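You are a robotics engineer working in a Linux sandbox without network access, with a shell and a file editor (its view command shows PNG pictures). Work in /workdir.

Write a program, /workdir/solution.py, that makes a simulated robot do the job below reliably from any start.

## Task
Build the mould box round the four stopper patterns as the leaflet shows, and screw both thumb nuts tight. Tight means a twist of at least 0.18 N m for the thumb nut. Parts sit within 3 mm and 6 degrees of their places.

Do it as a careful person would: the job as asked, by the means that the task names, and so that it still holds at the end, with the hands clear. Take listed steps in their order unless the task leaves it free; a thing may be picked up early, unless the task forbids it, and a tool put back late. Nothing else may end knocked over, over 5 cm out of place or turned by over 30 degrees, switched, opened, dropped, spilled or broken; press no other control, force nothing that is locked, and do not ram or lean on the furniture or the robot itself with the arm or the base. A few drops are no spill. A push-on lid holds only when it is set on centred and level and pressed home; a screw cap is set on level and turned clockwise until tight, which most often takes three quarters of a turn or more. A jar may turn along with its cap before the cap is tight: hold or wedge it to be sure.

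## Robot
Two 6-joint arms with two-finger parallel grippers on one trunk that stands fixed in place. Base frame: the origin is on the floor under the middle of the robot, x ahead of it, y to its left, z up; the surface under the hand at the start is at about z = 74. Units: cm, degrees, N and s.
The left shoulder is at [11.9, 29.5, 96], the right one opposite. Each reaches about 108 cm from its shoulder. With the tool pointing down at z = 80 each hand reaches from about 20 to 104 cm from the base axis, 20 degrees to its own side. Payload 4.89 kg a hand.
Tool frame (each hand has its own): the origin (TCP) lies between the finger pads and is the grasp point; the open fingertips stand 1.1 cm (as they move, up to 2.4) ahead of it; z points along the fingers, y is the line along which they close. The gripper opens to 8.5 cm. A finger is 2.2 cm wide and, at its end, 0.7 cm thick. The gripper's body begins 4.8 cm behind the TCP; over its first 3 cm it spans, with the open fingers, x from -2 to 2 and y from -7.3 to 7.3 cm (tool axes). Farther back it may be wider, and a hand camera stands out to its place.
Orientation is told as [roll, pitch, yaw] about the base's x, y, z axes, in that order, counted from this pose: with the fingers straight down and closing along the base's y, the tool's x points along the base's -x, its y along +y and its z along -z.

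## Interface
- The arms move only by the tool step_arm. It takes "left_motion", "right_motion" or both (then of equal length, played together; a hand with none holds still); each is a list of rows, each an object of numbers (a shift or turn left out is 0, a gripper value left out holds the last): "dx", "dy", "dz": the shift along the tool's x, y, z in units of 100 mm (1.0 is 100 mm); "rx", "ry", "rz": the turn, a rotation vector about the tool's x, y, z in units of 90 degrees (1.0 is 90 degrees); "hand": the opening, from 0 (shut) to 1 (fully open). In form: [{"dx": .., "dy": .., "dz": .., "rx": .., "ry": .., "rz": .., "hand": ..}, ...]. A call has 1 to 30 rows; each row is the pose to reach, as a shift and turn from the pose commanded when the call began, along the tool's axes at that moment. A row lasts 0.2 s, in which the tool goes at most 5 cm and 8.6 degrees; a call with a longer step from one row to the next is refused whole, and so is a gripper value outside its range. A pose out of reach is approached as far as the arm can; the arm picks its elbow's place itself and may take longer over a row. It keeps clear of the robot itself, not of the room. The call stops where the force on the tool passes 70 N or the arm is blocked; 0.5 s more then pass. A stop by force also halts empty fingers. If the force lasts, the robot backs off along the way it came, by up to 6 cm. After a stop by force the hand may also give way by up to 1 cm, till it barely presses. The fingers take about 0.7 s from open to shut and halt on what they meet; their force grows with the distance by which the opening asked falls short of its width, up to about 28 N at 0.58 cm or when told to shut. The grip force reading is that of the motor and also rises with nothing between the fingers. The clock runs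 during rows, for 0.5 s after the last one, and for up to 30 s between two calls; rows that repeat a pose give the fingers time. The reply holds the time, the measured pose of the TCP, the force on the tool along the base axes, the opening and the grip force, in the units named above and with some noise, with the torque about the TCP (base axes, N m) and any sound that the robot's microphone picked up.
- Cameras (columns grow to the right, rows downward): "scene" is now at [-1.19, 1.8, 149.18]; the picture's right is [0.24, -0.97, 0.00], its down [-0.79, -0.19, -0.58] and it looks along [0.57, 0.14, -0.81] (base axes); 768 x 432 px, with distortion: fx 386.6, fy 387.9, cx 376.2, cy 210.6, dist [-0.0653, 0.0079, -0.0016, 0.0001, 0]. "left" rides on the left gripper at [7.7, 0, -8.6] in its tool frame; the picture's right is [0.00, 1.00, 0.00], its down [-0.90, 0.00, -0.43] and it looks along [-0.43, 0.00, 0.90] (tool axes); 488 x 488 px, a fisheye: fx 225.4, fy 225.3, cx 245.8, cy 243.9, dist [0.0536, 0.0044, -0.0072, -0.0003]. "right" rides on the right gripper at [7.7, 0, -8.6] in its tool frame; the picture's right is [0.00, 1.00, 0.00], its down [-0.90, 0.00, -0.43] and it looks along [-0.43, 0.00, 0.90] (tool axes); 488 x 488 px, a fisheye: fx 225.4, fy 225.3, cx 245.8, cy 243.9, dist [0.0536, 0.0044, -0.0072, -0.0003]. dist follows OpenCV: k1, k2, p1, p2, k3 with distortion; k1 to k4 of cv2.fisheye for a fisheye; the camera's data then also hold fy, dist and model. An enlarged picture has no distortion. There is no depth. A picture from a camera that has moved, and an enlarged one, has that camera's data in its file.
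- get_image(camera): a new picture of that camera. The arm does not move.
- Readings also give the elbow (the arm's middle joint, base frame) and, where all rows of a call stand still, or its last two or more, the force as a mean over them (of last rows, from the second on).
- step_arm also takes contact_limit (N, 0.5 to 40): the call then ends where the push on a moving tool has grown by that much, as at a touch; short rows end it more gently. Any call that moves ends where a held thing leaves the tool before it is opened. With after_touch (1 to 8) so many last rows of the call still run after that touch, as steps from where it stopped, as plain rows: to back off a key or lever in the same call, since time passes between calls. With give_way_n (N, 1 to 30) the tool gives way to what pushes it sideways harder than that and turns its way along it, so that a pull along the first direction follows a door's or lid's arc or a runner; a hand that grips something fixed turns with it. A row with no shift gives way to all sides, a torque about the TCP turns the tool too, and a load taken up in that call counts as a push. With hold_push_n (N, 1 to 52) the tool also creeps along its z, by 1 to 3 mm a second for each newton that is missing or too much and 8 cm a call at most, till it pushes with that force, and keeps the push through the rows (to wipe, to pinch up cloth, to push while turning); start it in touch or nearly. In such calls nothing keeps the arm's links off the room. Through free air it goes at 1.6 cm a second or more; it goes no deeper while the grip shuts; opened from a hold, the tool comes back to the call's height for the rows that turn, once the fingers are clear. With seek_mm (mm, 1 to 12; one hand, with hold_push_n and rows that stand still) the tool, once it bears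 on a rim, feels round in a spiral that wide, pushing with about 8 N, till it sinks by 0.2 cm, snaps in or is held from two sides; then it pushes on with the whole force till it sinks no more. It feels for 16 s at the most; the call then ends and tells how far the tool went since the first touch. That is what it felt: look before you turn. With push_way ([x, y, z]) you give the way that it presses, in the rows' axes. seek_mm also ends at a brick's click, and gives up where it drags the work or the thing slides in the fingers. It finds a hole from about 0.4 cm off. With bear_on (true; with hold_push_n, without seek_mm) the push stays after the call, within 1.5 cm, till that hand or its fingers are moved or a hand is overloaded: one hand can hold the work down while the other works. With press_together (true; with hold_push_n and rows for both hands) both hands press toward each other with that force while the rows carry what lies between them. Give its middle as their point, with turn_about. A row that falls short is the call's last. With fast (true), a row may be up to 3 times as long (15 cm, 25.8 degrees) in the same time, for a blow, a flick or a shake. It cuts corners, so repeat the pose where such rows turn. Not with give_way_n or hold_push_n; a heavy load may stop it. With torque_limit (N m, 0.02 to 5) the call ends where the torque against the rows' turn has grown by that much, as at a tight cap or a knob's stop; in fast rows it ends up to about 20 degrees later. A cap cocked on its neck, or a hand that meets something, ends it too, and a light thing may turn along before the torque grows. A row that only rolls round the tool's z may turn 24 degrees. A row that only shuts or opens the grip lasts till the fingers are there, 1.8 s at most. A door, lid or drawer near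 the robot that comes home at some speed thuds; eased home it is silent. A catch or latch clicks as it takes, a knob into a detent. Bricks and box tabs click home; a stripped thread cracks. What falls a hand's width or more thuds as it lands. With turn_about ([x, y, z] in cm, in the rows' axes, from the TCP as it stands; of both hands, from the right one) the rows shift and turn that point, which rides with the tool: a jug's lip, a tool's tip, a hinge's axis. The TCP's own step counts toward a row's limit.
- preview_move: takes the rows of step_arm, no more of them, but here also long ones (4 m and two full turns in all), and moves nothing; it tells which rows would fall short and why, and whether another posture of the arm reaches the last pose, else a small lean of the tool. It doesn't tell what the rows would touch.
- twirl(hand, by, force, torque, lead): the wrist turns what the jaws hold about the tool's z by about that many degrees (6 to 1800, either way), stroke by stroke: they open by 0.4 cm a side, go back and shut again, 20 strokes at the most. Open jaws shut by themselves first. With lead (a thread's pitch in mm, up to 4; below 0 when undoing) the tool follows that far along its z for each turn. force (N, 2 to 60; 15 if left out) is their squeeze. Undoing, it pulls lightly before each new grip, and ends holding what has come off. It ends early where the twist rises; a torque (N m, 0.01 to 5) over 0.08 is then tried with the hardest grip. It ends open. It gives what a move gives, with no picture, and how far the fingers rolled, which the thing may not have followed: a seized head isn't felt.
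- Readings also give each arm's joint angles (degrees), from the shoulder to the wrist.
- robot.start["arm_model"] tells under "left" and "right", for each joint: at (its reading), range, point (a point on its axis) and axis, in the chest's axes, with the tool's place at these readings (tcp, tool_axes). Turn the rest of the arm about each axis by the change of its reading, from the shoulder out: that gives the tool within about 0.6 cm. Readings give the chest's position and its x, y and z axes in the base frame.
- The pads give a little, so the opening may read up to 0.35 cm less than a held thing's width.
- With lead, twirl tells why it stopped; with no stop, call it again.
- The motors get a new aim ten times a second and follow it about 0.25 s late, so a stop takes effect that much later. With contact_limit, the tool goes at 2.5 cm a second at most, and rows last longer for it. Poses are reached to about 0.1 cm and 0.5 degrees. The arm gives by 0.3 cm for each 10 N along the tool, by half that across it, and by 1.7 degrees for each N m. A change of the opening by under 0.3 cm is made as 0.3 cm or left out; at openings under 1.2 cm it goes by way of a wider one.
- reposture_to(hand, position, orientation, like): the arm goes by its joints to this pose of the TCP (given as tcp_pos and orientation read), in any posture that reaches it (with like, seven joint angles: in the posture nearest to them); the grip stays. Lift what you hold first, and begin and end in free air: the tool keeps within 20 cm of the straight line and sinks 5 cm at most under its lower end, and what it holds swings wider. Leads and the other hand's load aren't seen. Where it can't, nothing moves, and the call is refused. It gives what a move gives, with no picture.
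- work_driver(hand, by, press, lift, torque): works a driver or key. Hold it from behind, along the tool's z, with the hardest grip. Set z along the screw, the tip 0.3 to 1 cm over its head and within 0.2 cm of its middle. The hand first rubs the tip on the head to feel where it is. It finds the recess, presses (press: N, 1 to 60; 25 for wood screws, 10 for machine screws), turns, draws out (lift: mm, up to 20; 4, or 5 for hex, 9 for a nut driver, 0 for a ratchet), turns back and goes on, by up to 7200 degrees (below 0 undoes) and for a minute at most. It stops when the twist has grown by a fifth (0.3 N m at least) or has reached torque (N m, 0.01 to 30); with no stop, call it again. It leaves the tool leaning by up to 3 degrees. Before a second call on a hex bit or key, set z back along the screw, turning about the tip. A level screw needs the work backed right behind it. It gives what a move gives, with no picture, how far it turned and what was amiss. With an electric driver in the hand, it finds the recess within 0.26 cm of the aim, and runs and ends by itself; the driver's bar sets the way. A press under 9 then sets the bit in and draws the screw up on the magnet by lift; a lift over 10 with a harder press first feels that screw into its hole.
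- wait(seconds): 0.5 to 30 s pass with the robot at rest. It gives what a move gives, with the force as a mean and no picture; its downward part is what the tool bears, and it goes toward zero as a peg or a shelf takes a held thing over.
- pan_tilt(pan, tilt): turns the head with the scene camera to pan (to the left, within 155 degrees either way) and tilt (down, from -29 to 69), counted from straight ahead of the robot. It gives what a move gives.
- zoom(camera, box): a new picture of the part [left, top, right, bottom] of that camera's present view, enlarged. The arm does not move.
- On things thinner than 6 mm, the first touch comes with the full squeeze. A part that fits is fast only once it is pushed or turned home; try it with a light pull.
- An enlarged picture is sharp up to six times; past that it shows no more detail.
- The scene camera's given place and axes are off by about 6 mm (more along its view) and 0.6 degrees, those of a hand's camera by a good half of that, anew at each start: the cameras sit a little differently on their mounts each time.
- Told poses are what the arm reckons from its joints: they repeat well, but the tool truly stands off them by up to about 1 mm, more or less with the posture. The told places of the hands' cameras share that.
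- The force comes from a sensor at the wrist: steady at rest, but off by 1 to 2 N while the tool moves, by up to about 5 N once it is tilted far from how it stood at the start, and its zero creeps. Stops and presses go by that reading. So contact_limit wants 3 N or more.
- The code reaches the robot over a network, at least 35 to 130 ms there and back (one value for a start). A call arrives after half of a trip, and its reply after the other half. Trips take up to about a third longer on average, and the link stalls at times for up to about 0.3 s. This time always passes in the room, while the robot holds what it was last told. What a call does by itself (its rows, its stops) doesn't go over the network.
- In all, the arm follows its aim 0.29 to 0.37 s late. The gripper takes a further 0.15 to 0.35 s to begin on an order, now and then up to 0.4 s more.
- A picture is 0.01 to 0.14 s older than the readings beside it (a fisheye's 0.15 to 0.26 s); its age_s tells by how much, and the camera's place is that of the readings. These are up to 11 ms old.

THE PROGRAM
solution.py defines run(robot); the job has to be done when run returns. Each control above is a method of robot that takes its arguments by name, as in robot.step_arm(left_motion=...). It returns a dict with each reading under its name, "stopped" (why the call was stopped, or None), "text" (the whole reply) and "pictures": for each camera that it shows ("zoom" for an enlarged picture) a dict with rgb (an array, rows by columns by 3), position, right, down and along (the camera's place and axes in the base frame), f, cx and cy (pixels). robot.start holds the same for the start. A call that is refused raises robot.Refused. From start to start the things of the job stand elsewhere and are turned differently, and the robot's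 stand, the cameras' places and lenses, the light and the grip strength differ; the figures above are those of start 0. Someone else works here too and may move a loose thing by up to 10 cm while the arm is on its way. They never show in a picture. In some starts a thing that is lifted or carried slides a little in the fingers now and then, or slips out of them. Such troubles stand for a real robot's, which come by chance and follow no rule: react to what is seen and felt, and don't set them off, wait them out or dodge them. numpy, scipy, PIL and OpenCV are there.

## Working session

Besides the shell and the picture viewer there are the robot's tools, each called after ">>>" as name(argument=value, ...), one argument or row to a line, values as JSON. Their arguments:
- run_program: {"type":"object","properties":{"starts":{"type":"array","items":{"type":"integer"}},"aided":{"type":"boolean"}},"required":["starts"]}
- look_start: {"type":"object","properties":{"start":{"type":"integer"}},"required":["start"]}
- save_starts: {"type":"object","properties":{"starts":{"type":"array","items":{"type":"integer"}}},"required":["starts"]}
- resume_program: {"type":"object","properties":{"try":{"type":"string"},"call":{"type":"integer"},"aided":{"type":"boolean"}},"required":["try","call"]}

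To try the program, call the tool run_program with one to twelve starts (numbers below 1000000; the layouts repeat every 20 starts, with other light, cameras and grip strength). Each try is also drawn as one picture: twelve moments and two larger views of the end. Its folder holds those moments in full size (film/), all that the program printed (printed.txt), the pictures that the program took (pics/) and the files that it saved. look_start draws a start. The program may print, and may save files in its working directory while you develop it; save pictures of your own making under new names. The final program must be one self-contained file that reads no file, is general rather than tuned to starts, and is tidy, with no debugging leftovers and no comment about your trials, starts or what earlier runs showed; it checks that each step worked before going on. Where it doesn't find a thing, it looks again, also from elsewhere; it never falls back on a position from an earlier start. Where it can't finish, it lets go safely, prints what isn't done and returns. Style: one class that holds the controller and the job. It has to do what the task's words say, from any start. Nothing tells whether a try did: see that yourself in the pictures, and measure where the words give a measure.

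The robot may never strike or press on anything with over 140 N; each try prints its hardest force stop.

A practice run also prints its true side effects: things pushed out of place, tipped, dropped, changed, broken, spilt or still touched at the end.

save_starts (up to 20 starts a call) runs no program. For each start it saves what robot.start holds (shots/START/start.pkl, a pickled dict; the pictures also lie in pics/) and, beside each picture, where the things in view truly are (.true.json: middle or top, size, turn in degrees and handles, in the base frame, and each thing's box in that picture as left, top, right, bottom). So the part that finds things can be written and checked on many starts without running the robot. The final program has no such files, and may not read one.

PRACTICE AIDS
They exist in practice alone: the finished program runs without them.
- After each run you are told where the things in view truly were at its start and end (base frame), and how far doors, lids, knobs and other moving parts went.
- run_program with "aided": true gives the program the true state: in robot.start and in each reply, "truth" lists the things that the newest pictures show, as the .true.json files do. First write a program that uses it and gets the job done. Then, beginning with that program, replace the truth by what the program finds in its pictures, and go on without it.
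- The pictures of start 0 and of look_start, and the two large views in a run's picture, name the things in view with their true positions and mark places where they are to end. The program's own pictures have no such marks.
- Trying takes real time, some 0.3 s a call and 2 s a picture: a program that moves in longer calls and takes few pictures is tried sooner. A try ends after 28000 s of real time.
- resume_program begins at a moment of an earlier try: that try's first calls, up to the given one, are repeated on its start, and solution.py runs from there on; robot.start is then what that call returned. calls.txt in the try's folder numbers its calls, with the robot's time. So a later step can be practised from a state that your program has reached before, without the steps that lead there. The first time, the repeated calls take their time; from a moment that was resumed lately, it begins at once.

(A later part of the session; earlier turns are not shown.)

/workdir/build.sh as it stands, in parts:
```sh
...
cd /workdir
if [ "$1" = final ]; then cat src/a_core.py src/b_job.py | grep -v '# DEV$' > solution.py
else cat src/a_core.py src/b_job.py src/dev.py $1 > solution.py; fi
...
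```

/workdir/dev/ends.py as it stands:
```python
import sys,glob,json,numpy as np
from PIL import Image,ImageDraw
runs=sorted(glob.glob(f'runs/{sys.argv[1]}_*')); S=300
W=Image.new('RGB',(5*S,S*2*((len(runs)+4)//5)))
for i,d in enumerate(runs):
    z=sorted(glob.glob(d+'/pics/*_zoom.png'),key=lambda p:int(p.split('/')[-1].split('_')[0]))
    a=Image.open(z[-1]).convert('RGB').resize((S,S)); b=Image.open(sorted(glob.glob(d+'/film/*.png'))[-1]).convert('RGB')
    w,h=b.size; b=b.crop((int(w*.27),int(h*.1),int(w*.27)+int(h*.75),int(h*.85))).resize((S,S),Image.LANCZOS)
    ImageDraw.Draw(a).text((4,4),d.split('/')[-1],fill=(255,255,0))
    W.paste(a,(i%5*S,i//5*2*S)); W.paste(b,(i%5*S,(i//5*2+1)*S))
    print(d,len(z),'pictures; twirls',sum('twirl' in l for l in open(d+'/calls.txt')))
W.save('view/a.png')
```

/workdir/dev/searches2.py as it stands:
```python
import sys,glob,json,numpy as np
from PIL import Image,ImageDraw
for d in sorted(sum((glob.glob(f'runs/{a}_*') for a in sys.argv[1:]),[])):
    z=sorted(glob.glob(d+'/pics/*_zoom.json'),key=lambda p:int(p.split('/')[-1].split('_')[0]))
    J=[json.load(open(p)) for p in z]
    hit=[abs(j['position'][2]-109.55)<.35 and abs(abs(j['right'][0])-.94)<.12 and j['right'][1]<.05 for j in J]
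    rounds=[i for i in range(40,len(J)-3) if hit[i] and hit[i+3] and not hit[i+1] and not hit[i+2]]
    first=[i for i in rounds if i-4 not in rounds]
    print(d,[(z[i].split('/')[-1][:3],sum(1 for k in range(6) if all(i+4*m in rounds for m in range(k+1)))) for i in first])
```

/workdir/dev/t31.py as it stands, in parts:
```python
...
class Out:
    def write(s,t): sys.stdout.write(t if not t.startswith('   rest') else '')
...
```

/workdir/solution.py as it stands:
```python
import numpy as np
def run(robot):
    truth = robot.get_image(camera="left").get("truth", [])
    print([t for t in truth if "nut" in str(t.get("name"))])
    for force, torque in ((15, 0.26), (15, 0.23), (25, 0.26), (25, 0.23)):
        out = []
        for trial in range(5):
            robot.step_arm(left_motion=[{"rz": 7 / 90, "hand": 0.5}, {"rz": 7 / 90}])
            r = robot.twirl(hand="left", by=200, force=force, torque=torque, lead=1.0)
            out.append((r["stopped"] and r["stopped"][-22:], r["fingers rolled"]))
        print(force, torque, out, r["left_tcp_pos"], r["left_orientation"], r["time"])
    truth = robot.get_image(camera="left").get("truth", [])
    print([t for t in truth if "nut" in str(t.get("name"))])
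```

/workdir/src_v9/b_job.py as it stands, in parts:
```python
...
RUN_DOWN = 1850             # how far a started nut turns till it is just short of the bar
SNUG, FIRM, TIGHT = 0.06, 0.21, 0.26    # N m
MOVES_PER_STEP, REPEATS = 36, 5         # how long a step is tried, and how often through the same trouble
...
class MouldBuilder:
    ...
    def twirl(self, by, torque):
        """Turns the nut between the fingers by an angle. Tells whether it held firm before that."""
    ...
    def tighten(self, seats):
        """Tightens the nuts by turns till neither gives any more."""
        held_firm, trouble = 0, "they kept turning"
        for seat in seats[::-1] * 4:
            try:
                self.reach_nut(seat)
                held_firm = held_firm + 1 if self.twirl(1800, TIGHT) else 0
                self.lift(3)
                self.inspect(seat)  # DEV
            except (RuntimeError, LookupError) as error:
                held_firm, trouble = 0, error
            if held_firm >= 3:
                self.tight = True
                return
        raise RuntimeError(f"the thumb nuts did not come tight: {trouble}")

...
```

View /workdir/view/a.png

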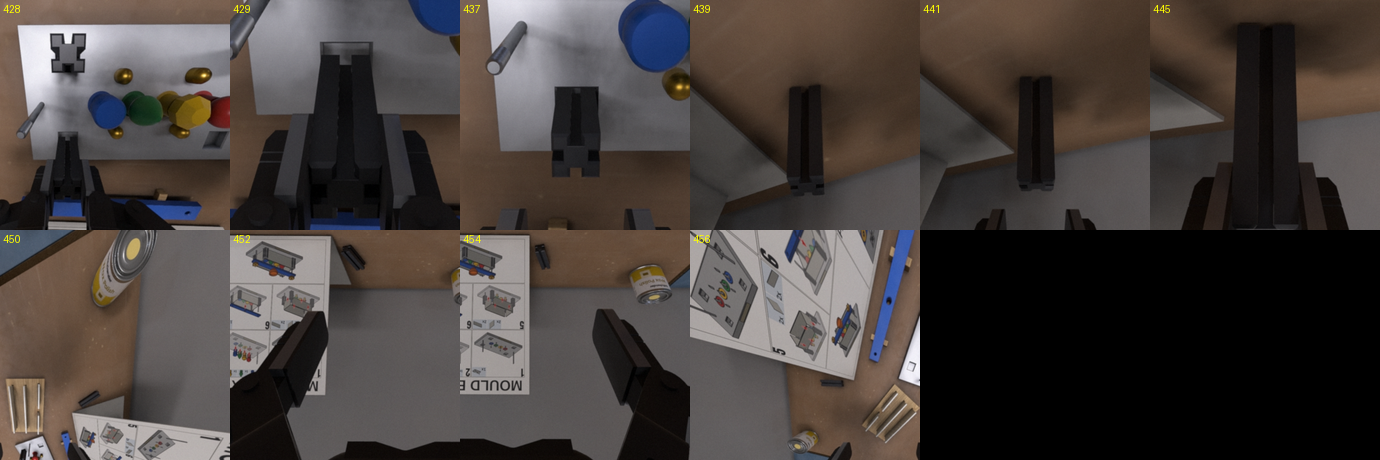

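>>> resume_program(
  try="031_start8015",
  call=612,
  aided=true,
)

```text
start 8015: the program ran to its end; ended at 1905 s after 42 calls; force stops 0; side effects: none; picture: runs/034_start8015/film.png
truly, at the start (base frame, cm): mould box base middle [49.6, 12.5, 78.8], turned -83.0 degrees; ball stopper pattern middle [62.9, 9.0, 76.2], turned 175.0 degrees; faceted stopper pattern middle [71.6, -4.2, 76.2], turned 123.0 degrees; pointed stopper pattern middle [63.9, -21.1, 76.5], turned 72.0 degrees; drum stopper pattern middle [54.8, -33.2, 76.0], turned 87.0 degrees; locating dome middle [37.4, -16.1, 74.9], turned -151.0 degrees; locating dome middle [49.2, -22.2, 74.9], turned 46.0 degrees; locating dome middle [44.8, -12.9, 74.9], turned -8.0 degrees; locating dome middle [68.1, 4.9, 74.9], turned 51.0 degrees; corner post middle [91.9, 49.6, 77.5], turned 89.0 degrees; corner post middle [78.7, 45.5, 77.5], turned 122.0 degrees; corner post middle [42.3, 30.7, 77.5], turned -166.0 degrees; corner post middle [69.7, 22.2, 77.5], turned 171.0 degrees; long wall middle [63.1, 40.4, 77.5], turned -98.0 degrees; long wall middle [67.4, 39.8, 77.5], turned -98.0 degrees; short wall middle [72.4, 43.9, 77.5], turned -98.0 degrees
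truly, at the end (base frame, cm): mould box base middle [49.4, 12.6, 78.8], turned -83.0 degrees; ball stopper pattern middle [48.8, 17.7, 78.0], turned 108.0 degrees; faceted stopper pattern middle [49.2, 14.3, 78.0], turned 97.0 degrees; pointed stopper pattern middle [49.7, 10.9, 78.3], turned -175.0 degrees; drum stopper pattern middle [50.1, 7.5, 77.8], turned -146.0 degrees; corner post middle [52.5, 21.6, 78.3], turned 97.0 degrees; corner post middle [46.4, 3.6, 78.3], turned 98.0 degrees; corner post middle [54.7, 4.7, 78.3], turned -173.0 degrees; corner post middle [44.2, 20.5, 78.3], turned -172.0 degrees; long wall middle [45.3, 12.0, 78.8], turned 97.0 degrees; long wall middle [53.6, 13.1, 78.8], turned 97.0 degrees; short wall middle [50.6, 4.2, 78.8], turned -173.0 degrees; short wall middle [48.3, 21.1, 78.8], turned -173.0 degrees; clamp bar middle [49.4, 12.5, 82.3], turned -83.0 degrees; pouring funnel middle [94.7, -14.6, 76.1], turned 13.0 degrees; thumb nut middle [50.9, 1.5, 83.5], turned -83.0 degrees
[]
15 0.26 [(None, 200.0), ('o the torque asked for', 0.0), (None, 200.0), (None, 200.0), (None, 200.0)] [48.03, 23.63, 85.66] [-0.3, 0.2, -117.6] 1548.4
15 0.23 [('o the torque asked for', 31.0), (None, 200.0), ('o the torque asked for', 20.0), ('o the torque asked for', 121.0), ('o the torque asked for', 20.0)] [48.06, 23.64, 85.68] [-0.3, 0.6, -37.4] 1652.7
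25 0.26 [(None, 200.0), (None, 200.0), (None, 200.0), (None, 200.0), (None, 200.0)] [47.99, 23.69, 85.71] [0.1, 0.4, -6.5] 1815.0
25 0.23 [('o the torque asked for', 141.0), ('o the torque asked for', 20.0), ('o the torque asked for', 20.0), ('o the torque asked for', 20.0), ('o the torque asked for', 20.0)] [47.99, 23.71, 85.74] [-0.3, 0.5, -98.0] 1904.7
[{'name': 'thumb nut', 'centre': [50.9, 1.5, 83.5], 'size': [2.7, 2.7, 1.5], 'yaw': -83.0, 'tilt': 0, 'foot_top_z': [82.8, 84.3]}]
```

```bash
cd /workdir && python - <<'EOF'
p='src/b_job.py'; s=open(p).read()
def rep(a,b):
    global s
    assert s.count(a)==1,a
    s=s.replace(a,b)
rep("SNUG, FIRM, TIGHT = 0.06, 0.21, 0.26    # N m","SNUG, FIRM, TIGHT = 0.06, 0.22, 0.26    # N m")
rep('''        """Tightens the nuts by turns till neither gives any more."""''',
    '''        """Tightens the nuts by turns till neither gives any more.

        Weak fingers slide on a nut before the twist is TIGHT. It then has to be FIRM, which is still enough."""''')
rep("held_firm = held_firm + 1 if self.twirl(1800, TIGHT) else 0","held_firm = held_firm + 1 if self.twirl(900, TIGHT) or self.twirl(1800, FIRM) else 0")
open(p,'w').write(s)
EOF
./build.sh final && python dev/lint.py; awk 'length>120' solution.py; grep -n "dev\.\|DEV" solution.py; diff final_v9.py solution.py; rm -rf src_v10; cp -r src src_v10; cp solution.py final_v10.py
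```

```text
once: ['__init__'] [] []
classes ['MouldBuilder'] lines 2117
1314c1314
< SNUG, FIRM, TIGHT = 0.06, 0.21, 0.26    # N m
---
> SNUG, FIRM, TIGHT = 0.06, 0.22, 0.26    # N m
2024c2024,2026
<         """Tightens the nuts by turns till neither gives any more."""
---
>         """Tightens the nuts by turns till neither gives any more.
> 
>         Weak fingers slide on a nut before the twist is TIGHT. It then has to be FIRM, which is still enough."""
2029c2031
<                 held_firm = held_firm + 1 if self.twirl(1800, TIGHT) else 0
---
>                 held_firm = held_firm + 1 if self.twirl(900, TIGHT) or self.twirl(1800, FIRM) else 0
```

>>> run_program(
  starts=[8015,50,9000,9001,9002,9003,9004,9005,9006,9007,9008,9009],
)

```text
start 8015: the program ran to its end; ended at 1928 s after 746 calls; force stops 0; side effects: none; picture: runs/035_start8015/film.png
truly, at the start (base frame, cm): mould box base middle [49.6, 12.5, 78.8], turned -83.0 degrees; ball stopper pattern middle [62.9, 9.0, 76.2], turned 175.0 degrees; faceted stopper pattern middle [71.6, -4.2, 76.2], turned 123.0 degrees; pointed stopper pattern middle [63.9, -21.1, 76.5], turned 72.0 degrees; drum stopper pattern middle [54.8, -33.2, 76.0], turned 87.0 degrees; locating dome middle [37.4, -16.1, 74.9], turned -151.0 degrees; locating dome middle [49.2, -22.2, 74.9], turned 46.0 degrees; locating dome middle [44.8, -12.9, 74.9], turned -8.0 degrees; locating dome middle [68.1, 4.9, 74.9], turned 51.0 degrees; corner post middle [91.9, 49.6, 77.5], turned 89.0 degrees; corner post middle [78.7, 45.5, 77.5], turned 122.0 degrees; corner post middle [42.3, 30.7, 77.5], turned -166.0 degrees; corner post middle [69.7, 22.2, 77.5], turned 171.0 degrees; long wall middle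 [63.1, 40.4, 77.5], turned -98.0 degrees; long wall middle [67.4, 39.8, 77.5], turned -98.0 degrees; short wall middle [72.4, 43.9, 77.5], turned -98.0 degrees
truly, at the end (base frame, cm): mould box base middle [49.4, 12.6, 78.8], turned -82.0 degrees; ball stopper pattern middle [48.7, 17.7, 78.0], turned 108.0 degrees; faceted stopper pattern middle [49.2, 14.3, 78.0], turned 98.0 degrees; pointed stopper pattern middle [49.6, 10.9, 78.3], turned -175.0 degrees; drum stopper pattern middle [50.1, 7.5, 77.8], turned -145.0 degrees; locating dome middle [52.5, 9.6, 76.7], turned -159.0 degrees; locating dome middle [47.2, 8.9, 76.7], turned 39.0 degrees; locating dome middle [46.2, 15.6, 76.7], turned 48.0 degrees; locating dome middle [51.6, 16.3, 76.7], turned 97.0 degrees; corner post middle [54.7, 4.8, 78.3], turned 98.0 degrees; corner post middle [46.4, 3.6, 78.3], turned 98.0 degrees; corner post middle [52.5, 21.6, 78.3], turned -172.0 degrees; corner post middle [44.1, 20.4, 78.3], turned -172.0 degrees; long wall middle [53.6, 13.1, 78.8], turned 98.0 degrees; long wall middle [45.3, 12.0, 78.8], turned 98.0 degrees; short wall middle [50.6, 4.2, 78.8], turned -172.0 degrees
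The mould box is built and both thumb nuts are tight.

start 50: the program did not end by itself; ended at 129 s after 85 calls; force stops 0; side effects: none; picture: runs/035_start50/film.png
truly, at the start (base frame, cm): mould box base middle [71.1, 1.2, 78.8], turned -87.0 degrees; ball stopper pattern middle [53.8, -31.2, 76.2], turned -79.0 degrees; faceted stopper pattern middle [52.9, -38.4, 76.2], turned 161.0 degrees; pointed stopper pattern middle [67.6, -25.8, 76.5], turned -119.0 degrees; drum stopper pattern middle [81.2, -24.7, 76.0], turned 73.0 degrees; locating dome middle [80.3, -14.4, 74.9], turned 17.0 degrees; locating dome middle [81.0, -9.6, 74.9], turned 14.0 degrees; locating dome middle [76.7, -19.3, 74.9], turned -136.0 degrees; corner post middle [103.5, 25.8, 77.5], turned -24.0 degrees; corner post middle [91.1, 30.6, 77.5], turned -82.0 degrees; corner post middle [61.3, 35.2, 77.5], turned -121.0 degrees; corner post middle [58.2, -5.3, 77.5], turned 156.0 degrees; long wall middle [71.2, 29.3, 77.5], turned -110.0 degrees; long wall middle [75.4, 27.8, 77.5], turned -110.0 degrees; short wall middle [81.1, 30.9, 77.5], turned -110.0 degrees; short wall middle [77.9, 21.8, 77.5], turned -110.0 degrees
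truly, at the end (base frame, cm): mould box base middle [71.1, 1.2, 78.8], turned -87.0 degrees; ball stopper pattern middle [53.8, -31.2, 76.2], turned -79.0 degrees; faceted stopper pattern middle [52.9, -38.4, 76.2], turned 161.0 degrees; pointed stopper pattern middle [67.6, -25.8, 76.5], turned -119.0 degrees; drum stopper pattern middle [81.2, -24.7, 76.0], turned 73.0 degrees; locating dome middle [80.3, -14.4, 74.9], turned 17.0 degrees; locating dome middle [81.0, -9.6, 74.9], turned 14.0 degrees; locating dome middle [76.7, -19.3, 74.9], turned -136.0 degrees; corner post middle [103.5, 25.8, 77.5], turned -24.0 degrees; corner post middle [91.1, 30.6, 77.5], turned -82.0 degrees; corner post middle [61.3, 35.2, 77.5], turned -121.0 degrees; corner post middle [58.2, -5.3, 77.5], turned 156.0 degrees; long wall middle [71.2, 29.3, 77.5], turned -110.0 degrees; long wall middle [75.4, 27.8, 77.5], turned -110.0 degrees; short wall middle [81.1, 30.9, 77.5], turned -110.0 degrees; short wall middle [77.9, 21.8, 77.5], turned -110.0 degrees

start 9000: the program ran to its end; ended at 1558 s after 618 calls; force stops 0; side effects: none; picture: runs/035_start9000/film.png
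truly, at the start (base frame, cm): mould box base middle [51.1, 14.5, 78.8], turned -59.0 degrees; ball stopper pattern middle [77.2, -24.7, 76.2], turned 127.0 degrees; faceted stopper pattern middle [35.1, -18.2, 76.2], turned -7.0 degrees; pointed stopper pattern middle [35.0, 1.4, 76.5], turned 45.0 degrees; drum stopper pattern middle [64.5, 33.6, 76.0], turned -28.0 degrees; locating dome middle [59.2, -16.6, 74.9], turned -88.0 degrees; locating dome middle [66.5, 4.7, 74.9], turned 164.0 degrees; locating dome middle [65.7, -5.8, 74.9], turned 92.0 degrees; locating dome middle [63.6, -19.3, 74.9], turned -20.0 degrees; corner post middle [69.5, 58.7, 77.5], turned 11.0 degrees; corner post middle [93.3, 48.5, 77.5], turned 37.0 degrees; corner post middle [67.9, -1.9, 77.5], turned -134.0 degrees; corner post middle [64.8, 46.3, 77.5], turned 126.0 degrees; long wall middle [50.2, 46.4, 77.5], turned -90.0 degrees; long wall middle [54.6, 46.4, 77.5], turned -90.0 degrees; short wall middle [59.0, 51.3, 77.5], turned -90.0 degrees
truly, at the end (base frame, cm): mould box base middle [51.1, 14.5, 78.8], turned -59.0 degrees; ball stopper pattern middle [48.5, 18.9, 78.0], turned -112.0 degrees; faceted stopper pattern middle [50.2, 16.0, 78.0], turned 31.0 degrees; pointed stopper pattern middle [52.0, 13.1, 78.3], turned 31.0 degrees; drum stopper pattern middle [53.6, 10.2, 77.8], turned -88.0 degrees; locating dome middle [50.4, 10.2, 76.7], turned -72.0 degrees; locating dome middle [47.0, 16.1, 76.7], turned -135.0 degrees; locating dome middle [51.7, 18.8, 76.7], turned -132.0 degrees; locating dome middle [55.2, 13.0, 76.7], turned 130.0 degrees; corner post middle [43.2, 19.7, 78.3], turned 30.0 degrees; corner post middle [50.4, 24.0, 78.3], turned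 121.0 degrees; corner post middle [51.8, 5.0, 78.3], turned -150.0 degrees; corner post middle [59.1, 9.4, 78.3], turned 31.0 degrees; long wall middle [54.7, 16.7, 78.8], turned 121.0 degrees; long wall middle [47.5, 12.4, 78.8], turned 121.0 degrees; short wall middle [55.5, 7.2, 78.8], turned -149.0 degrees
The mould box is built and both thumb nuts are tight.

start 9001: the program ran to its end; ended at 1488 s after 600 calls; force stops 0; side effects: none; picture: runs/035_start9001/film.png
truly, at the start (base frame, cm): mould box base middle [72.5, 7.9, 78.8], turned -99.0 degrees; ball stopper pattern middle [63.8, -17.0, 76.2], turned -6.0 degrees; faceted stopper pattern middle [76.6, -14.1, 76.2], turned -30.0 degrees; pointed stopper pattern middle [93.9, -19.4, 76.5], turned -101.0 degrees; drum stopper pattern middle [67.3, -9.7, 76.0], turned 86.0 degrees; locating dome middle [87.7, -11.6, 74.9], turned 137.0 degrees; locating dome middle [69.9, -30.7, 74.9], turned -149.0 degrees; locating dome middle [55.3, -0.1, 74.9], turned -90.0 degrees; locating dome middle [68.5, -22.3, 74.9], turned -168.0 degrees; corner post middle [89.9, 28.1, 77.5], turned -91.0 degrees; corner post middle [86.6, 23.0, 77.5], turned -56.0 degrees; corner post middle [57.3, 16.3, 77.5], turned 52.0 degrees; corner post middle [86.8, 40.9, 77.5], turned 166.0 degrees; long wall middle [64.7, 33.6, 77.5], turned -65.0 degrees; long wall middle [68.7, 35.5, 77.5], turned -65.0 degrees; short wall middle [70.7, 41.7, 77.5], turned -65.0 degrees
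truly, at the end (base frame, cm): mould box base middle [72.5, 8.0, 78.8], turned -99.0 degrees; ball stopper pattern middle [73.2, 13.0, 78.0], turned -74.0 degrees; faceted stopper pattern middle [72.7, 9.6, 78.0], turned 82.0 degrees; pointed stopper pattern middle [72.2, 6.2, 78.3], turned -20.0 degrees; drum stopper pattern middle [71.7, 2.9, 77.8], turned 138.0 degrees; locating dome middle [75.6, 10.9, 76.7], turned 112.0 degrees; locating dome middle [74.7, 4.2, 76.7], turned 172.0 degrees; locating dome middle [70.2, 11.7, 76.7], turned -69.0 degrees; locating dome middle [69.2, 5.1, 76.7], turned -177.0 degrees; corner post middle [77.9, 15.7, 78.3], turned -98.0 degrees; corner post middle [75.4, -1.1, 78.3], turned -99.0 degrees; corner post middle [67.1, 0.2, 78.3], turned 82.0 degrees; corner post middle [69.6, 17.0, 78.3], turned 171.0 degrees; long wall middle [76.6, 7.3, 78.8], turned -99.0 degrees; long wall middle [68.3, 8.5, 78.8], turned -99.0 degrees; short wall middle [73.8, 16.3, 78.8], turned -9.0 degrees
The mould box is built and both thumb nuts are tight.

start 9002: the program ran to its end; ended at 1646 s after 634 calls; force stops 0; side effects: none; picture: runs/035_start9002/film.png
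truly, at the start (base frame, cm): mould box base middle [58.6, 4.9, 78.8], turned -9.0 degrees; ball stopper pattern middle [86.6, -19.1, 76.2], turned -20.0 degrees; faceted stopper pattern middle [79.3, -14.8, 76.2], turned -47.0 degrees; pointed stopper pattern middle [63.6, -22.7, 76.5], turned 24.0 degrees; drum stopper pattern middle [70.6, -32.3, 76.0], turned -136.0 degrees; locating dome middle [97.6, -24.4, 74.9], turned 124.0 degrees; locating dome middle [95.6, -30.0, 74.9], turned 9.0 degrees; locating dome middle [59.7, -28.4, 74.9], turned 24.0 degrees; locating dome middle [53.5, -31.3, 74.9], turned 95.0 degrees; corner post middle [92.2, 29.6, 77.5], turned -67.0 degrees; corner post middle [97.7, 28.0, 77.5], turned 109.0 degrees; corner post middle [77.7, -4.0, 77.5], turned -116.0 degrees; corner post middle [77.1, 10.4, 77.5], turned -62.0 degrees; long wall middle [56.0, 33.9, 77.5], turned -102.0 degrees; long wall middle [60.3, 33.0, 77.5], turned -102.0 degrees; short wall middle [65.6, 36.8, 77.5], turned -102.0 degrees
truly, at the end (base frame, cm): mould box base middle [58.6, 4.8, 78.8], turned -9.0 degrees; ball stopper pattern middle [53.5, 5.7, 78.0], turned -59.0 degrees; faceted stopper pattern middle [56.9, 5.1, 78.0], turned -54.0 degrees; pointed stopper pattern middle [60.3, 4.5, 78.3], turned 14.0 degrees; drum stopper pattern middle [63.6, 4.0, 77.8], turned -146.0 degrees; locating dome middle [55.7, 8.0, 76.7], turned 130.0 degrees; locating dome middle [62.4, 6.9, 76.7], turned 119.0 degrees; locating dome middle [54.9, 2.7, 76.7], turned 104.0 degrees; locating dome middle [61.6, 1.6, 76.7], turned 175.0 degrees; corner post middle [67.7, 7.6, 78.3], turned -9.0 degrees; corner post middle [50.9, 10.4, 78.3], turned -99.0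 degrees; corner post middle [49.6, 2.0, 78.3], turned 171.0 degrees; corner post middle [66.4, -0.7, 78.3], turned -99.0 degrees; long wall middle [59.4, 9.0, 78.8], turned 171.0 degrees; long wall middle [58.0, 0.6, 78.8], turned 170.0 degrees; short wall middle [67.1, 3.4, 78.8], turned 81.0 degrees
The mould box is built and both thumb nuts are tight.

start 9003: the program ran to its end; ended at 1444 s after 591 calls; force stops 0; side effects: none; picture: runs/035_start9003/film.png
truly, at the start (base frame, cm): mould box base middle [59.6, 10.8, 78.8], turned -90.0 degrees; ball stopper pattern middle [57.9, -31.1, 76.2], turned -151.0 degrees; faceted stopper pattern middle [52.3, -8.0, 76.2], turned -11.0 degrees; pointed stopper pattern middle [37.2, 3.6, 76.5], turned 1.0 degrees; drum stopper pattern middle [45.8, -13.2, 76.0], turned 24.0 degrees; locating dome middle [46.6, 9.6, 74.9], turned -125.0 degrees; locating dome middle [40.5, -13.0, 74.9], turned 2.0 degrees; locating dome middle [40.3, 10.7, 74.9], turned -16.0 degrees; locating dome middle [57.4, -6.2, 74.9], turned -109.0 degrees; corner post middle [43.4, 31.8, 77.5], turned -89.0 degrees; corner post middle [72.9, 24.6, 77.5], turned -25.0 degrees; corner post middle [39.2, 19.6, 77.5], turned -39.0 degrees; corner post middle [84.8, 46.9, 77.5], turned -104.0 degrees; long wall middle [55.1, 41.3, 77.5], turned -86.0 degrees; long wall middle [59.5, 41.6, 77.5], turned -86.0 degrees; short wall middle [63.6, 46.7, 77.5], turned -86.0 degrees
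truly, at the end (base frame, cm): mould box base middle [59.5, 10.8, 78.8], turned -90.0 degrees; ball stopper pattern middle [59.5, 15.9, 78.0], turned -75.0 degrees; faceted stopper pattern middle [59.6, 12.5, 78.0], turned -90.0 degrees; pointed stopper pattern middle [59.6, 9.1, 78.3], turned -58.0 degrees; drum stopper pattern middle [59.6, 5.7, 77.8], turned 99.0 degrees; locating dome middle [56.8, 7.4, 76.7], turned -94.0 degrees; locating dome middle [62.2, 14.2, 76.7], turned 48.0 degrees; locating dome middle [56.8, 14.2, 76.7], turned 14.0 degrees; locating dome middle [62.3, 7.4, 76.7], turned -49.0 degrees; corner post middle [63.7, 19.3, 78.3], turned -90.0 degrees; corner post middle [55.4, 2.3, 78.3], turned 0.0 degrees; corner post middle [55.3, 19.3, 78.3], turned 0.0 degrees; corner post middle [63.8, 2.3, 78.3], turned -90.0 degrees; long wall middle [63.8, 10.8, 78.8], turned 90.0 degrees; long wall middle [55.4, 10.7, 78.8], turned 90.0 degrees; short wall middle [59.7, 2.3, 78.8], turned -180.0 degrees
The mould box is built and both thumb nuts are tight.

start 9004: the program ran to its end; ended at 1555 s after 623 calls; force stops 0; side effects: none; picture: runs/035_start9004/film.png
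truly, at the start (base frame, cm): mould box base middle [67.0, 14.5, 78.8], turned -90.0 degrees; ball stopper pattern middle [63.4, -26.0, 76.2], turned 3.0 degrees; faceted stopper pattern middle [50.9, 17.7, 76.2], turned -168.0 degrees; pointed stopper pattern middle [59.7, -1.6, 76.5], turned -158.0 degrees; drum stopper pattern middle [80.5, -9.0, 76.0], turned 69.0 degrees; locating dome middle [81.4, -1.2, 74.9], turned 103.0 degrees; locating dome middle [68.2, -16.9, 74.9], turned 20.0 degrees; locating dome middle [74.8, -1.8, 74.9], turned 72.0 degrees; locating dome middle [87.5, -17.5, 74.9], turned -84.0 degrees; corner post middle [95.9, 45.8, 77.5], turned -136.0 degrees; corner post middle [51.4, 33.3, 77.5], turned 70.0 degrees; corner post middle [76.4, 5.8, 77.5], turned -178.0 degrees; corner post middle [86.7, 41.8, 77.5], turned 158.0 degrees; long wall middle [68.0, 40.4, 77.5], turned -78.0 degrees; long wall middle [72.3, 41.3, 77.5], turned -78.0 degrees; short wall middle [75.6, 46.9, 77.5], turned -78.0 degrees
truly, at the end (base frame, cm): mould box base middle [66.9, 14.5, 78.8], turned -90.0 degrees; ball stopper pattern middle [66.9, 19.6, 78.0], turned 92.0 degrees; faceted stopper pattern middle [66.9, 16.2, 78.0], turned 135.0 degrees; pointed stopper pattern middle [67.0, 12.8, 78.3], turned -161.0 degrees; drum stopper pattern middle [66.9, 9.4, 77.8], turned 128.0 degrees; locating dome middle [64.2, 11.1, 76.7], turned 4.0 degrees; locating dome middle [64.2, 17.9, 76.7], turned 148.0 degrees; locating dome middle [69.6, 11.2, 76.7], turned -85.0 degrees; corner post middle [71.1, 23.0, 78.3], turned -180.0 degrees; corner post middle [62.7, 6.0, 78.3], turned 90.0 degrees; corner post middle [62.7, 23.0, 78.3], turned -180.0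 degrees; corner post middle [71.1, 6.0, 78.3], turned 90.0 degrees; long wall middle [71.1, 14.5, 78.8], turned -90.0 degrees; long wall middle [62.7, 14.5, 78.8], turned -90.0 degrees; short wall middle [67.0, 23.0, 78.8], turned -180.0 degrees; short wall middle [67.0, 6.0, 78.8], turned 1.0 degrees
The mould box is built and both thumb nuts are tight.

start 9005: the program ran to its end; ended at 1501 s after 615 calls; force stops 0; side effects: none; picture: runs/035_start9005/film.png
truly, at the start (base frame, cm): mould box base middle [60.5, 3.6, 78.8], turned 154.0 degrees; ball stopper pattern middle [85.2, -26.9, 76.2], turned -108.0 degrees; faceted stopper pattern middle [65.4, -23.7, 76.2], turned 83.0 degrees; pointed stopper pattern middle [57.0, -33.4, 76.5], turned 106.0 degrees; drum stopper pattern middle [65.9, -17.3, 76.0], turned -128.0 degrees; locating dome middle [71.1, -14.3, 74.9], turned -162.0 degrees; locating dome middle [82.0, -14.5, 74.9], turned 86.0 degrees; locating dome middle [72.1, -33.7, 74.9], turned 105.0 degrees; corner post middle [82.3, 14.9, 77.5], turned -164.0 degrees; corner post middle [57.0, 19.4, 77.5], turned 36.0 degrees; corner post middle [81.8, 41.2, 77.5], turned -19.0 degrees; corner post middle [78.9, -2.8, 77.5], turned 101.0 degrees; long wall middle [68.8, 27.0, 77.5], turned -90.0 degrees; long wall middle [73.2, 27.0, 77.5], turned -90.0 degrees; short wall middle [77.6, 31.8, 77.5], turned -90.0 degrees; short wall middle [77.6, 22.2, 77.5], turned -90.0 degrees
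truly, at the end (base frame, cm): mould box base middle [60.4, 3.6, 78.8], turned 154.0 degrees; ball stopper pattern middle [65.0, 1.4, 78.0], turned 136.0 degrees; faceted stopper pattern middle [61.9, 2.8, 78.0], turned 19.0 degrees; pointed stopper pattern middle [58.9, 4.3, 78.3], turned 81.0 degrees; drum stopper pattern middle [55.8, 5.8, 77.8], turned -169.0 degrees; locating dome middle [56.2, 2.6, 76.7], turned -112.0 degrees; locating dome middle [62.3, -0.4, 76.7], turned 170.0 degrees; corner post middle [69.9, 3.6, 78.3], turned -117.0 degrees; corner post middle [66.2, -3.9, 78.3], turned 65.0 degrees; corner post middle [54.6, 11.1, 78.3], turned -116.0 degrees; corner post middle [51.0, 3.5, 78.3], turned 154.0 degrees; long wall middle [58.6, -0.2, 78.8], turned -26.0 degrees; long wall middle [62.3, 7.3, 78.8], turned -26.0 degrees; short wall middle [52.8, 7.3, 78.8], turned -116.0 degrees; short wall middle [68.1, -0.1, 78.8], turned 64.0 degrees; clamp bar middle [60.5, 3.5, 82.3], turned -26.0 degrees
The mould box is built and both thumb nuts are tight.

start 9006: the program ran to its end; ended at 1587 s after 610 calls; force stops 0; side effects: none; picture: runs/035_start9006/film.png
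truly, at the start (base frame, cm): mould box base middle [55.0, 17.5, 78.8], turned -156.0 degrees; ball stopper pattern middle [52.0, 1.1, 76.2], turned 147.0 degrees; faceted stopper pattern middle [49.6, -24.5, 76.2], turned -103.0 degrees; pointed stopper pattern middle [65.9, 1.9, 76.5], turned 22.0 degrees; drum stopper pattern middle [59.7, -18.6, 76.0], turned 64.0 degrees; locating dome middle [57.3, -14.3, 74.9], turned -118.0 degrees; locating dome middle [56.3, -26.2, 74.9], turned 165.0 degrees; locating dome middle [82.9, -16.0, 74.9], turned 150.0 degrees; locating dome middle [84.1, -12.2, 74.9], turned -138.0 degrees; corner post middle [50.2, 40.1, 77.5], turned -76.0 degrees; corner post middle [78.4, 41.8, 77.5], turned -174.0 degrees; corner post middle [85.8, 47.6, 77.5], turned -12.0 degrees; corner post middle [35.5, 22.6, 77.5], turned -45.0 degrees; long wall middle [57.8, 43.4, 77.5], turned -93.0 degrees; long wall middle [62.2, 43.2, 77.5], turned -93.0 degrees; short wall middle [66.8, 47.8, 77.5], turned -93.0 degrees
truly, at the end (base frame, cm): mould box base middle [55.0, 17.6, 78.8], turned -156.0 degrees; ball stopper pattern middle [59.6, 19.7, 78.0], turned -158.0 degrees; faceted stopper pattern middle [56.5, 18.3, 78.0], turned -66.0 degrees; pointed stopper pattern middle [53.4, 16.9, 78.3], turned 76.0 degrees; drum stopper pattern middle [50.3, 15.5, 77.8], turned 133.0 degrees; locating dome middle [57.0, 21.5, 76.7], turned -138.0 degrees; locating dome middle [50.8, 18.7, 76.7], turned -80.0 degrees; locating dome middle [53.0, 13.7, 76.7], turned -141.0 degrees; locating dome middle [59.2, 16.5, 76.7], turned -38.0 degrees; corner post middle [61.0, 24.9, 78.3], turned -66.0 degrees; corner post middle [45.5, 18.0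, 78.3], turned -155.0 degrees; corner post middle [49.0, 10.3, 78.3], turned -156.0 degrees; corner post middle [64.5, 17.3, 78.3], turned 25.0 degrees; long wall middle [53.3, 21.5, 78.8], turned -156.0 degrees; long wall middle [56.8, 13.8, 78.8], turned -156.0 degrees; short wall middle [47.3, 14.1, 78.8], turned 114.0 degrees
The mould box is built and both thumb nuts are tight.

start 9007: the program ran to its end; ended at 1501 s after 610 calls; force stops 0; side effects: none; picture: runs/035_start9007/film.png
truly, at the start (base frame, cm): mould box base middle [52.3, 5.5, 78.8], turned 89.0 degrees; ball stopper pattern middle [66.0, -39.6, 76.2], turned -157.0 degrees; faceted stopper pattern middle [58.5, -19.2, 76.2], turned -129.0 degrees; pointed stopper pattern middle [79.2, -17.3, 76.5], turned -59.0 degrees; drum stopper pattern middle [61.3, -31.4, 76.0], turned 156.0 degrees; locating dome middle [80.4, -29.3, 74.9], turned 141.0 degrees; locating dome middle [43.3, -31.2, 74.9], turned -139.0 degrees; locating dome middle [42.2, -0.5, 74.9], turned -54.0 degrees; locating dome middle [77.5, -10.6, 74.9], turned 103.0 degrees; corner post middle [44.7, 28.9, 77.5], turned -87.0 degrees; corner post middle [63.0, 14.7, 77.5], turned 6.0 degrees; corner post middle [63.2, 49.8, 77.5], turned 71.0 degrees; corner post middle [89.9, 30.2, 77.5], turned 26.0 degrees; long wall middle [58.1, 31.7, 77.5], turned -88.0 degrees; long wall middle [62.5, 31.8, 77.5], turned -88.0 degrees; short wall middle [66.7, 36.7, 77.5], turned -88.0 degrees
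truly, at the end (base frame, cm): mould box base middle [52.2, 5.5, 78.8], turned 89.0 degrees; ball stopper pattern middle [52.0, 0.3, 78.0], turned -68.0 degrees; faceted stopper pattern middle [52.2, 3.7, 78.0], turned -46.0 degrees; pointed stopper pattern middle [52.2, 7.2, 78.3], turned 15.0 degrees; drum stopper pattern middle [52.2, 10.6, 77.8], turned -115.0 degrees; locating dome middle [54.8, 2.1, 76.7], turned 139.0 degrees; locating dome middle [54.9, 8.8, 76.7], turned -141.0 degrees; locating dome middle [49.5, 8.9, 76.7], turned -49.0 degrees; locating dome middle [49.4, 2.2, 76.7], turned 87.0 degrees; corner post middle [48.1, 14.0, 78.3], turned -92.0 degrees; corner post middle [47.8, -2.9, 78.3], turned 0.0 degrees; corner post middle [56.2, -3.1, 78.3], turned 89.0 degrees; corner post middle [56.5, 13.8, 78.3], turned 89.0 degrees; long wall middle [56.4, 5.3, 78.8], turned 89.0 degrees; long wall middle [47.9, 5.5, 78.8], turned -91.0 degrees; short wall middle [52.0, -3.1, 78.8], turned 178.0 degrees
The mould box is built and both thumb nuts are tight.

start 9008: the program ran to its end; ended at 1525 s after 608 calls; force stops 0; side effects: none; picture: runs/035_start9008/film.png
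truly, at the start (base frame, cm): mould box base middle [54.1, -5.3, 78.8], turned -157.0 degrees; ball stopper pattern middle [80.4, -36.6, 76.2], turned 166.0 degrees; faceted stopper pattern middle [53.5, -44.7, 76.2], turned 13.0 degrees; pointed stopper pattern middle [44.3, -32.6, 76.5], turned -47.0 degrees; drum stopper pattern middle [48.9, -27.0, 76.0], turned 152.0 degrees; locating dome middle [81.8, -29.4, 74.9], turned -55.0 degrees; locating dome middle [53.2, -28.8, 74.9], turned -169.0 degrees; locating dome middle [59.5, -27.8, 74.9], turned 2.0 degrees; locating dome middle [71.5, -6.5, 74.9], turned 88.0 degrees; corner post middle [73.4, 44.4, 77.5], turned -53.0 degrees; corner post middle [69.3, 26.0, 77.5], turned 155.0 degrees; corner post middle [74.3, 37.6, 77.5], turned 121.0 degrees; corner post middle [69.6, 17.3, 77.5], turned 170.0 degrees; long wall middle [49.9, 24.0, 77.5], turned -68.0 degrees; long wall middle [54.0, 25.7, 77.5], turned -68.0 degrees; short wall middle [56.2, 31.8, 77.5], turned -68.0 degrees
truly, at the end (base frame, cm): mould box base middle [54.0, -5.3, 78.8], turned -157.0 degrees; ball stopper pattern middle [58.7, -3.4, 78.0], turned 168.0 degrees; faceted stopper pattern middle [55.6, -4.7, 78.0], turned 68.0 degrees; pointed stopper pattern middle [52.4, -6.0, 78.3], turned -24.0 degrees; drum stopper pattern middle [49.3, -7.3, 77.8], turned 174.0 degrees; locating dome middle [49.8, -4.2, 76.7], turned 58.0 degrees; locating dome middle [56.1, -1.5, 76.7], turned -56.0 degrees; locating dome middle [58.2, -6.5, 76.7], turned -125.0 degrees; locating dome middle [51.9, -9.1, 76.7], turned 22.0 degrees; corner post middle [47.8, -12.5, 78.3], turned -67.0 degrees; corner post middle [60.2, 1.8, 78.3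], turned 114.0 degrees; corner post middle [63.5, -5.9, 78.3], turned 23.0 degrees; corner post middle [44.6, -4.8, 78.3], turned 113.0 degrees; long wall middle [52.4, -1.5, 78.8], turned 23.0 degrees; long wall middle [55.7, -9.3, 78.8], turned 23.0 degrees; short wall middle [61.9, -2.1, 78.8], turned -67.0 degrees
The mould box is built and both thumb nuts are tight.

start 9009: the program ran to its end; ended at 2197 s after 821 calls; force stops 0; side effects: none; picture: runs/035_start9009/film.png
truly, at the start (base frame, cm): mould box base middle [56.0, 17.3, 78.8], turned 4.0 degrees; ball stopper pattern middle [58.4, -12.0, 76.2], turned 108.0 degrees; faceted stopper pattern middle [81.6, 15.4, 76.2], turned -3.0 degrees; pointed stopper pattern middle [70.6, 5.9, 76.5], turned -32.0 degrees; drum stopper pattern middle [58.1, -0.7, 76.0], turned -24.0 degrees; locating dome middle [75.5, -30.0, 74.9], turned -23.0 degrees; locating dome middle [54.3, -17.9, 74.9], turned -126.0 degrees; locating dome middle [76.4, 7.9, 74.9], turned 150.0 degrees; locating dome middle [75.8, -19.5, 74.9], turned -55.0 degrees; corner post middle [107.3, 43.8, 77.5], turned 159.0 degrees; corner post middle [100.3, 38.8, 77.5], turned 132.0 degrees; corner post middle [87.6, 44.3, 77.5], turned -119.0 degrees; corner post middle [72.4, 51.0, 77.5], turned -147.0 degrees; long wall middle [67.6, 37.1, 77.5], turned -91.0 degrees; long wall middle [72.0, 37.0, 77.5], turned -91.0 degrees; short wall middle [76.5, 41.7, 77.5], turned -91.0 degrees
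truly, at the end (base frame, cm): mould box base middle [55.9, 17.4, 78.8], turned 4.0 degrees; ball stopper pattern middle [50.8, 17.1, 78.0], turned 142.0 degrees; faceted stopper pattern middle [54.2, 17.3, 78.0], turned 48.0 degrees; pointed stopper pattern middle [57.7, 17.5, 78.3], turned -14.0 degrees; drum stopper pattern middle [61.0, 17.7, 77.8], turned 9.0 degrees; locating dome middle [52.7, 14.5, 76.7], turned 71.0 degrees; locating dome middle [52.4, 19.9, 76.7], turned -168.0 degrees; locating dome middle [59.2, 20.4, 76.7], turned 100.0 degrees; locating dome middle [59.5, 14.9, 76.7], turned 38.0 degrees; corner post middle [64.7, 13.8, 78.3], turned -176.0 degrees; corner post middle [47.7, 12.7, 78.3], turned -176.0 degrees; corner post middle [64.2, 22.1, 78.3], turned -87.0 degrees; corner post middle [47.2, 21.1, 78.3], turned -86.0 degrees; long wall middle [56.3, 13.2, 78.8], turned -176.0 degrees; long wall middle [55.7, 21.6, 78.8], turned 4.0 degrees; short wall middle [64.4, 18.0, 78.8], turned -86.0 degrees
The mould box is built and both thumb nuts are tight.
```

```bash
cd /workdir; cmp solution.py final_v10.py && echo same; ls runs | grep ^035; echo; cat runs/035_start50/printed.txt; echo ----; tail -30 runs/035_start50/calls.txt; ls runs/035_start50 runs/035_start50/pics | head -80
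```

```text
same
035_start50
035_start8015
035_start9000
035_start9001
035_start9002
035_start9003
035_start9004
035_start9005
035_start9006
035_start9007
035_start9008
035_start9009

----
56 64.2 s zoom
57 68.6 s step_arm
58 68.7 s zoom
59 73.1 s step_arm
60 73.2 s zoom
61 75.4 s step_arm
62 75.5 s zoom
63 79.9 s step_arm
64 80.0 s zoom
65 84.4 s step_arm
66 84.5 s zoom
67 88.9 s step_arm
68 89.0 s zoom
69 94.7 s step_arm
70 99.1 s step_arm
71 99.2 s zoom
72 103.6 s step_arm
73 103.7 s zoom
74 108.1 s step_arm
75 108.2 s zoom
76 112.6 s step_arm
77 112.7 s zoom
78 114.9 s step_arm
79 115.0 s zoom
80 119.4 s step_arm
81 119.5 s zoom
82 123.9 s step_arm
83 124.0 s zoom
84 128.4 s step_arm
85 128.5 s zoom
runs/035_start50:
calls.txt
film
film.png
pics
printed.txt
solution.py

runs/035_start50/pics:
000_left.json
000_left.png
000_right.json
000_right.png
000_scene.json
000_scene.png
005_zoom.json
005_zoom.png
007_zoom.json
007_zoom.png
009_zoom.json
009_zoom.png
012_zoom.json
012_zoom.png
014_zoom.json
014_zoom.png
016_zoom.json
016_zoom.png
019_zoom.json
019_zoom.png
021_zoom.json
021_zoom.png
023_zoom.json
023_zoom.png
026_zoom.json
026_zoom.png
028_zoom.json
028_zoom.png
030_zoom.json
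030_zoom.png
035_zoom.json
035_zoom.png
038_zoom.json
038_zoom.png
040_zoom.json
040_zoom.png
042_zoom.json
042_zoom.png
045_zoom.json
045_zoom.png
047_zoom.json
047_zoom.png
049_zoom.json
049_zoom.png
052_zoom.json
052_zoom.png
054_zoom.json
054_zoom.png
056_zoom.json
056_zoom.png
059_zoom.json
059_zoom.png
061_zoom.json
061_zoom.png
063_zoom.json
063_zoom.png
066_zoom.json
066_zoom.png
068_zoom.json
068_zoom.png
071_zoom.json
071_zoom.png
073_zoom.json
073_zoom.png
076_zoom.json
076_zoom.png
078_zoom.json
078_zoom.png
081_zoom.json
081_zoom.png
085_zoom.json
```

```bash
cd /workdir; cat dev/ends.py; echo ------; cat dev/searches2.py; echo ------; python dev/searches2.py 035
```

```text
import sys,glob,json,numpy as np
from PIL import Image,ImageDraw
runs=sorted(glob.glob(f'runs/{sys.argv[1]}_*')); S=300
W=Image.new('RGB',(5*S,S*2*((len(runs)+4)//5)))
for i,d in enumerate(runs):
    z=sorted(glob.glob(d+'/pics/*_zoom.png'),key=lambda p:int(p.split('/')[-1].split('_')[0]))
    a=Image.open(z[-1]).convert('RGB').resize((S,S)); b=Image.open(sorted(glob.glob(d+'/film/*.png'))[-1]).convert('RGB')
    w,h=b.size; b=b.crop((int(w*.27),int(h*.1),int(w*.27)+int(h*.75),int(h*.85))).resize((S,S),Image.LANCZOS)
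    ImageDraw.Draw(a).text((4,4),d.split('/')[-1],fill=(255,255,0))
    W.paste(a,(i%5*S,i//5*2*S)); W.paste(b,(i%5*S,(i//5*2+1)*S))
    print(d,len(z),'pictures; twirls',sum('twirl' in l for l in open(d+'/calls.txt')))
W.save('view/a.png')
------
import sys,glob,json,numpy as np
from PIL import Image,ImageDraw
for d in sorted(sum((glob.glob(f'runs/{a}_*') for a in sys.argv[1:]),[])):
    z=sorted(glob.glob(d+'/pics/*_zoom.json'),key=lambda p:int(p.split('/')[-1].split('_')[0]))
    J=[json.load(open(p)) for p in z]
    hit=[abs(j['position'][2]-109.55)<.35 and abs(abs(j['right'][0])-.94)<.12 and j['right'][1]<.05 for j in J]
    rounds=[i for i in range(40,len(J)-3) if hit[i] and hit[i+3] and not hit[i+1] and not hit[i+2]]
    first=[i for i in rounds if i-4 not in rounds]
    print(d,[(z[i].split('/')[-1][:3],sum(1 for k in range(6) if all(i+4*m in rounds for m in range(k+1)))) for i in first])
------
runs/035_start50 []
runs/035_start8015 [('229', 2), ('436', 2), ('491', 2), ('717', 2), ('769', 2)]
runs/035_start9000 []
runs/035_start9001 []
runs/035_start9002 []
runs/035_start9003 []
runs/035_start9004 []
runs/035_start9005 []
runs/035_start9006 [('383', 2)]
runs/035_start9007 [('224', 2)]
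runs/035_start9008 [('198', 2)]
runs/035_start9009 [('222', 2), ('514', 2), ('552', 2), ('662', 2), ('692', 2)]
```

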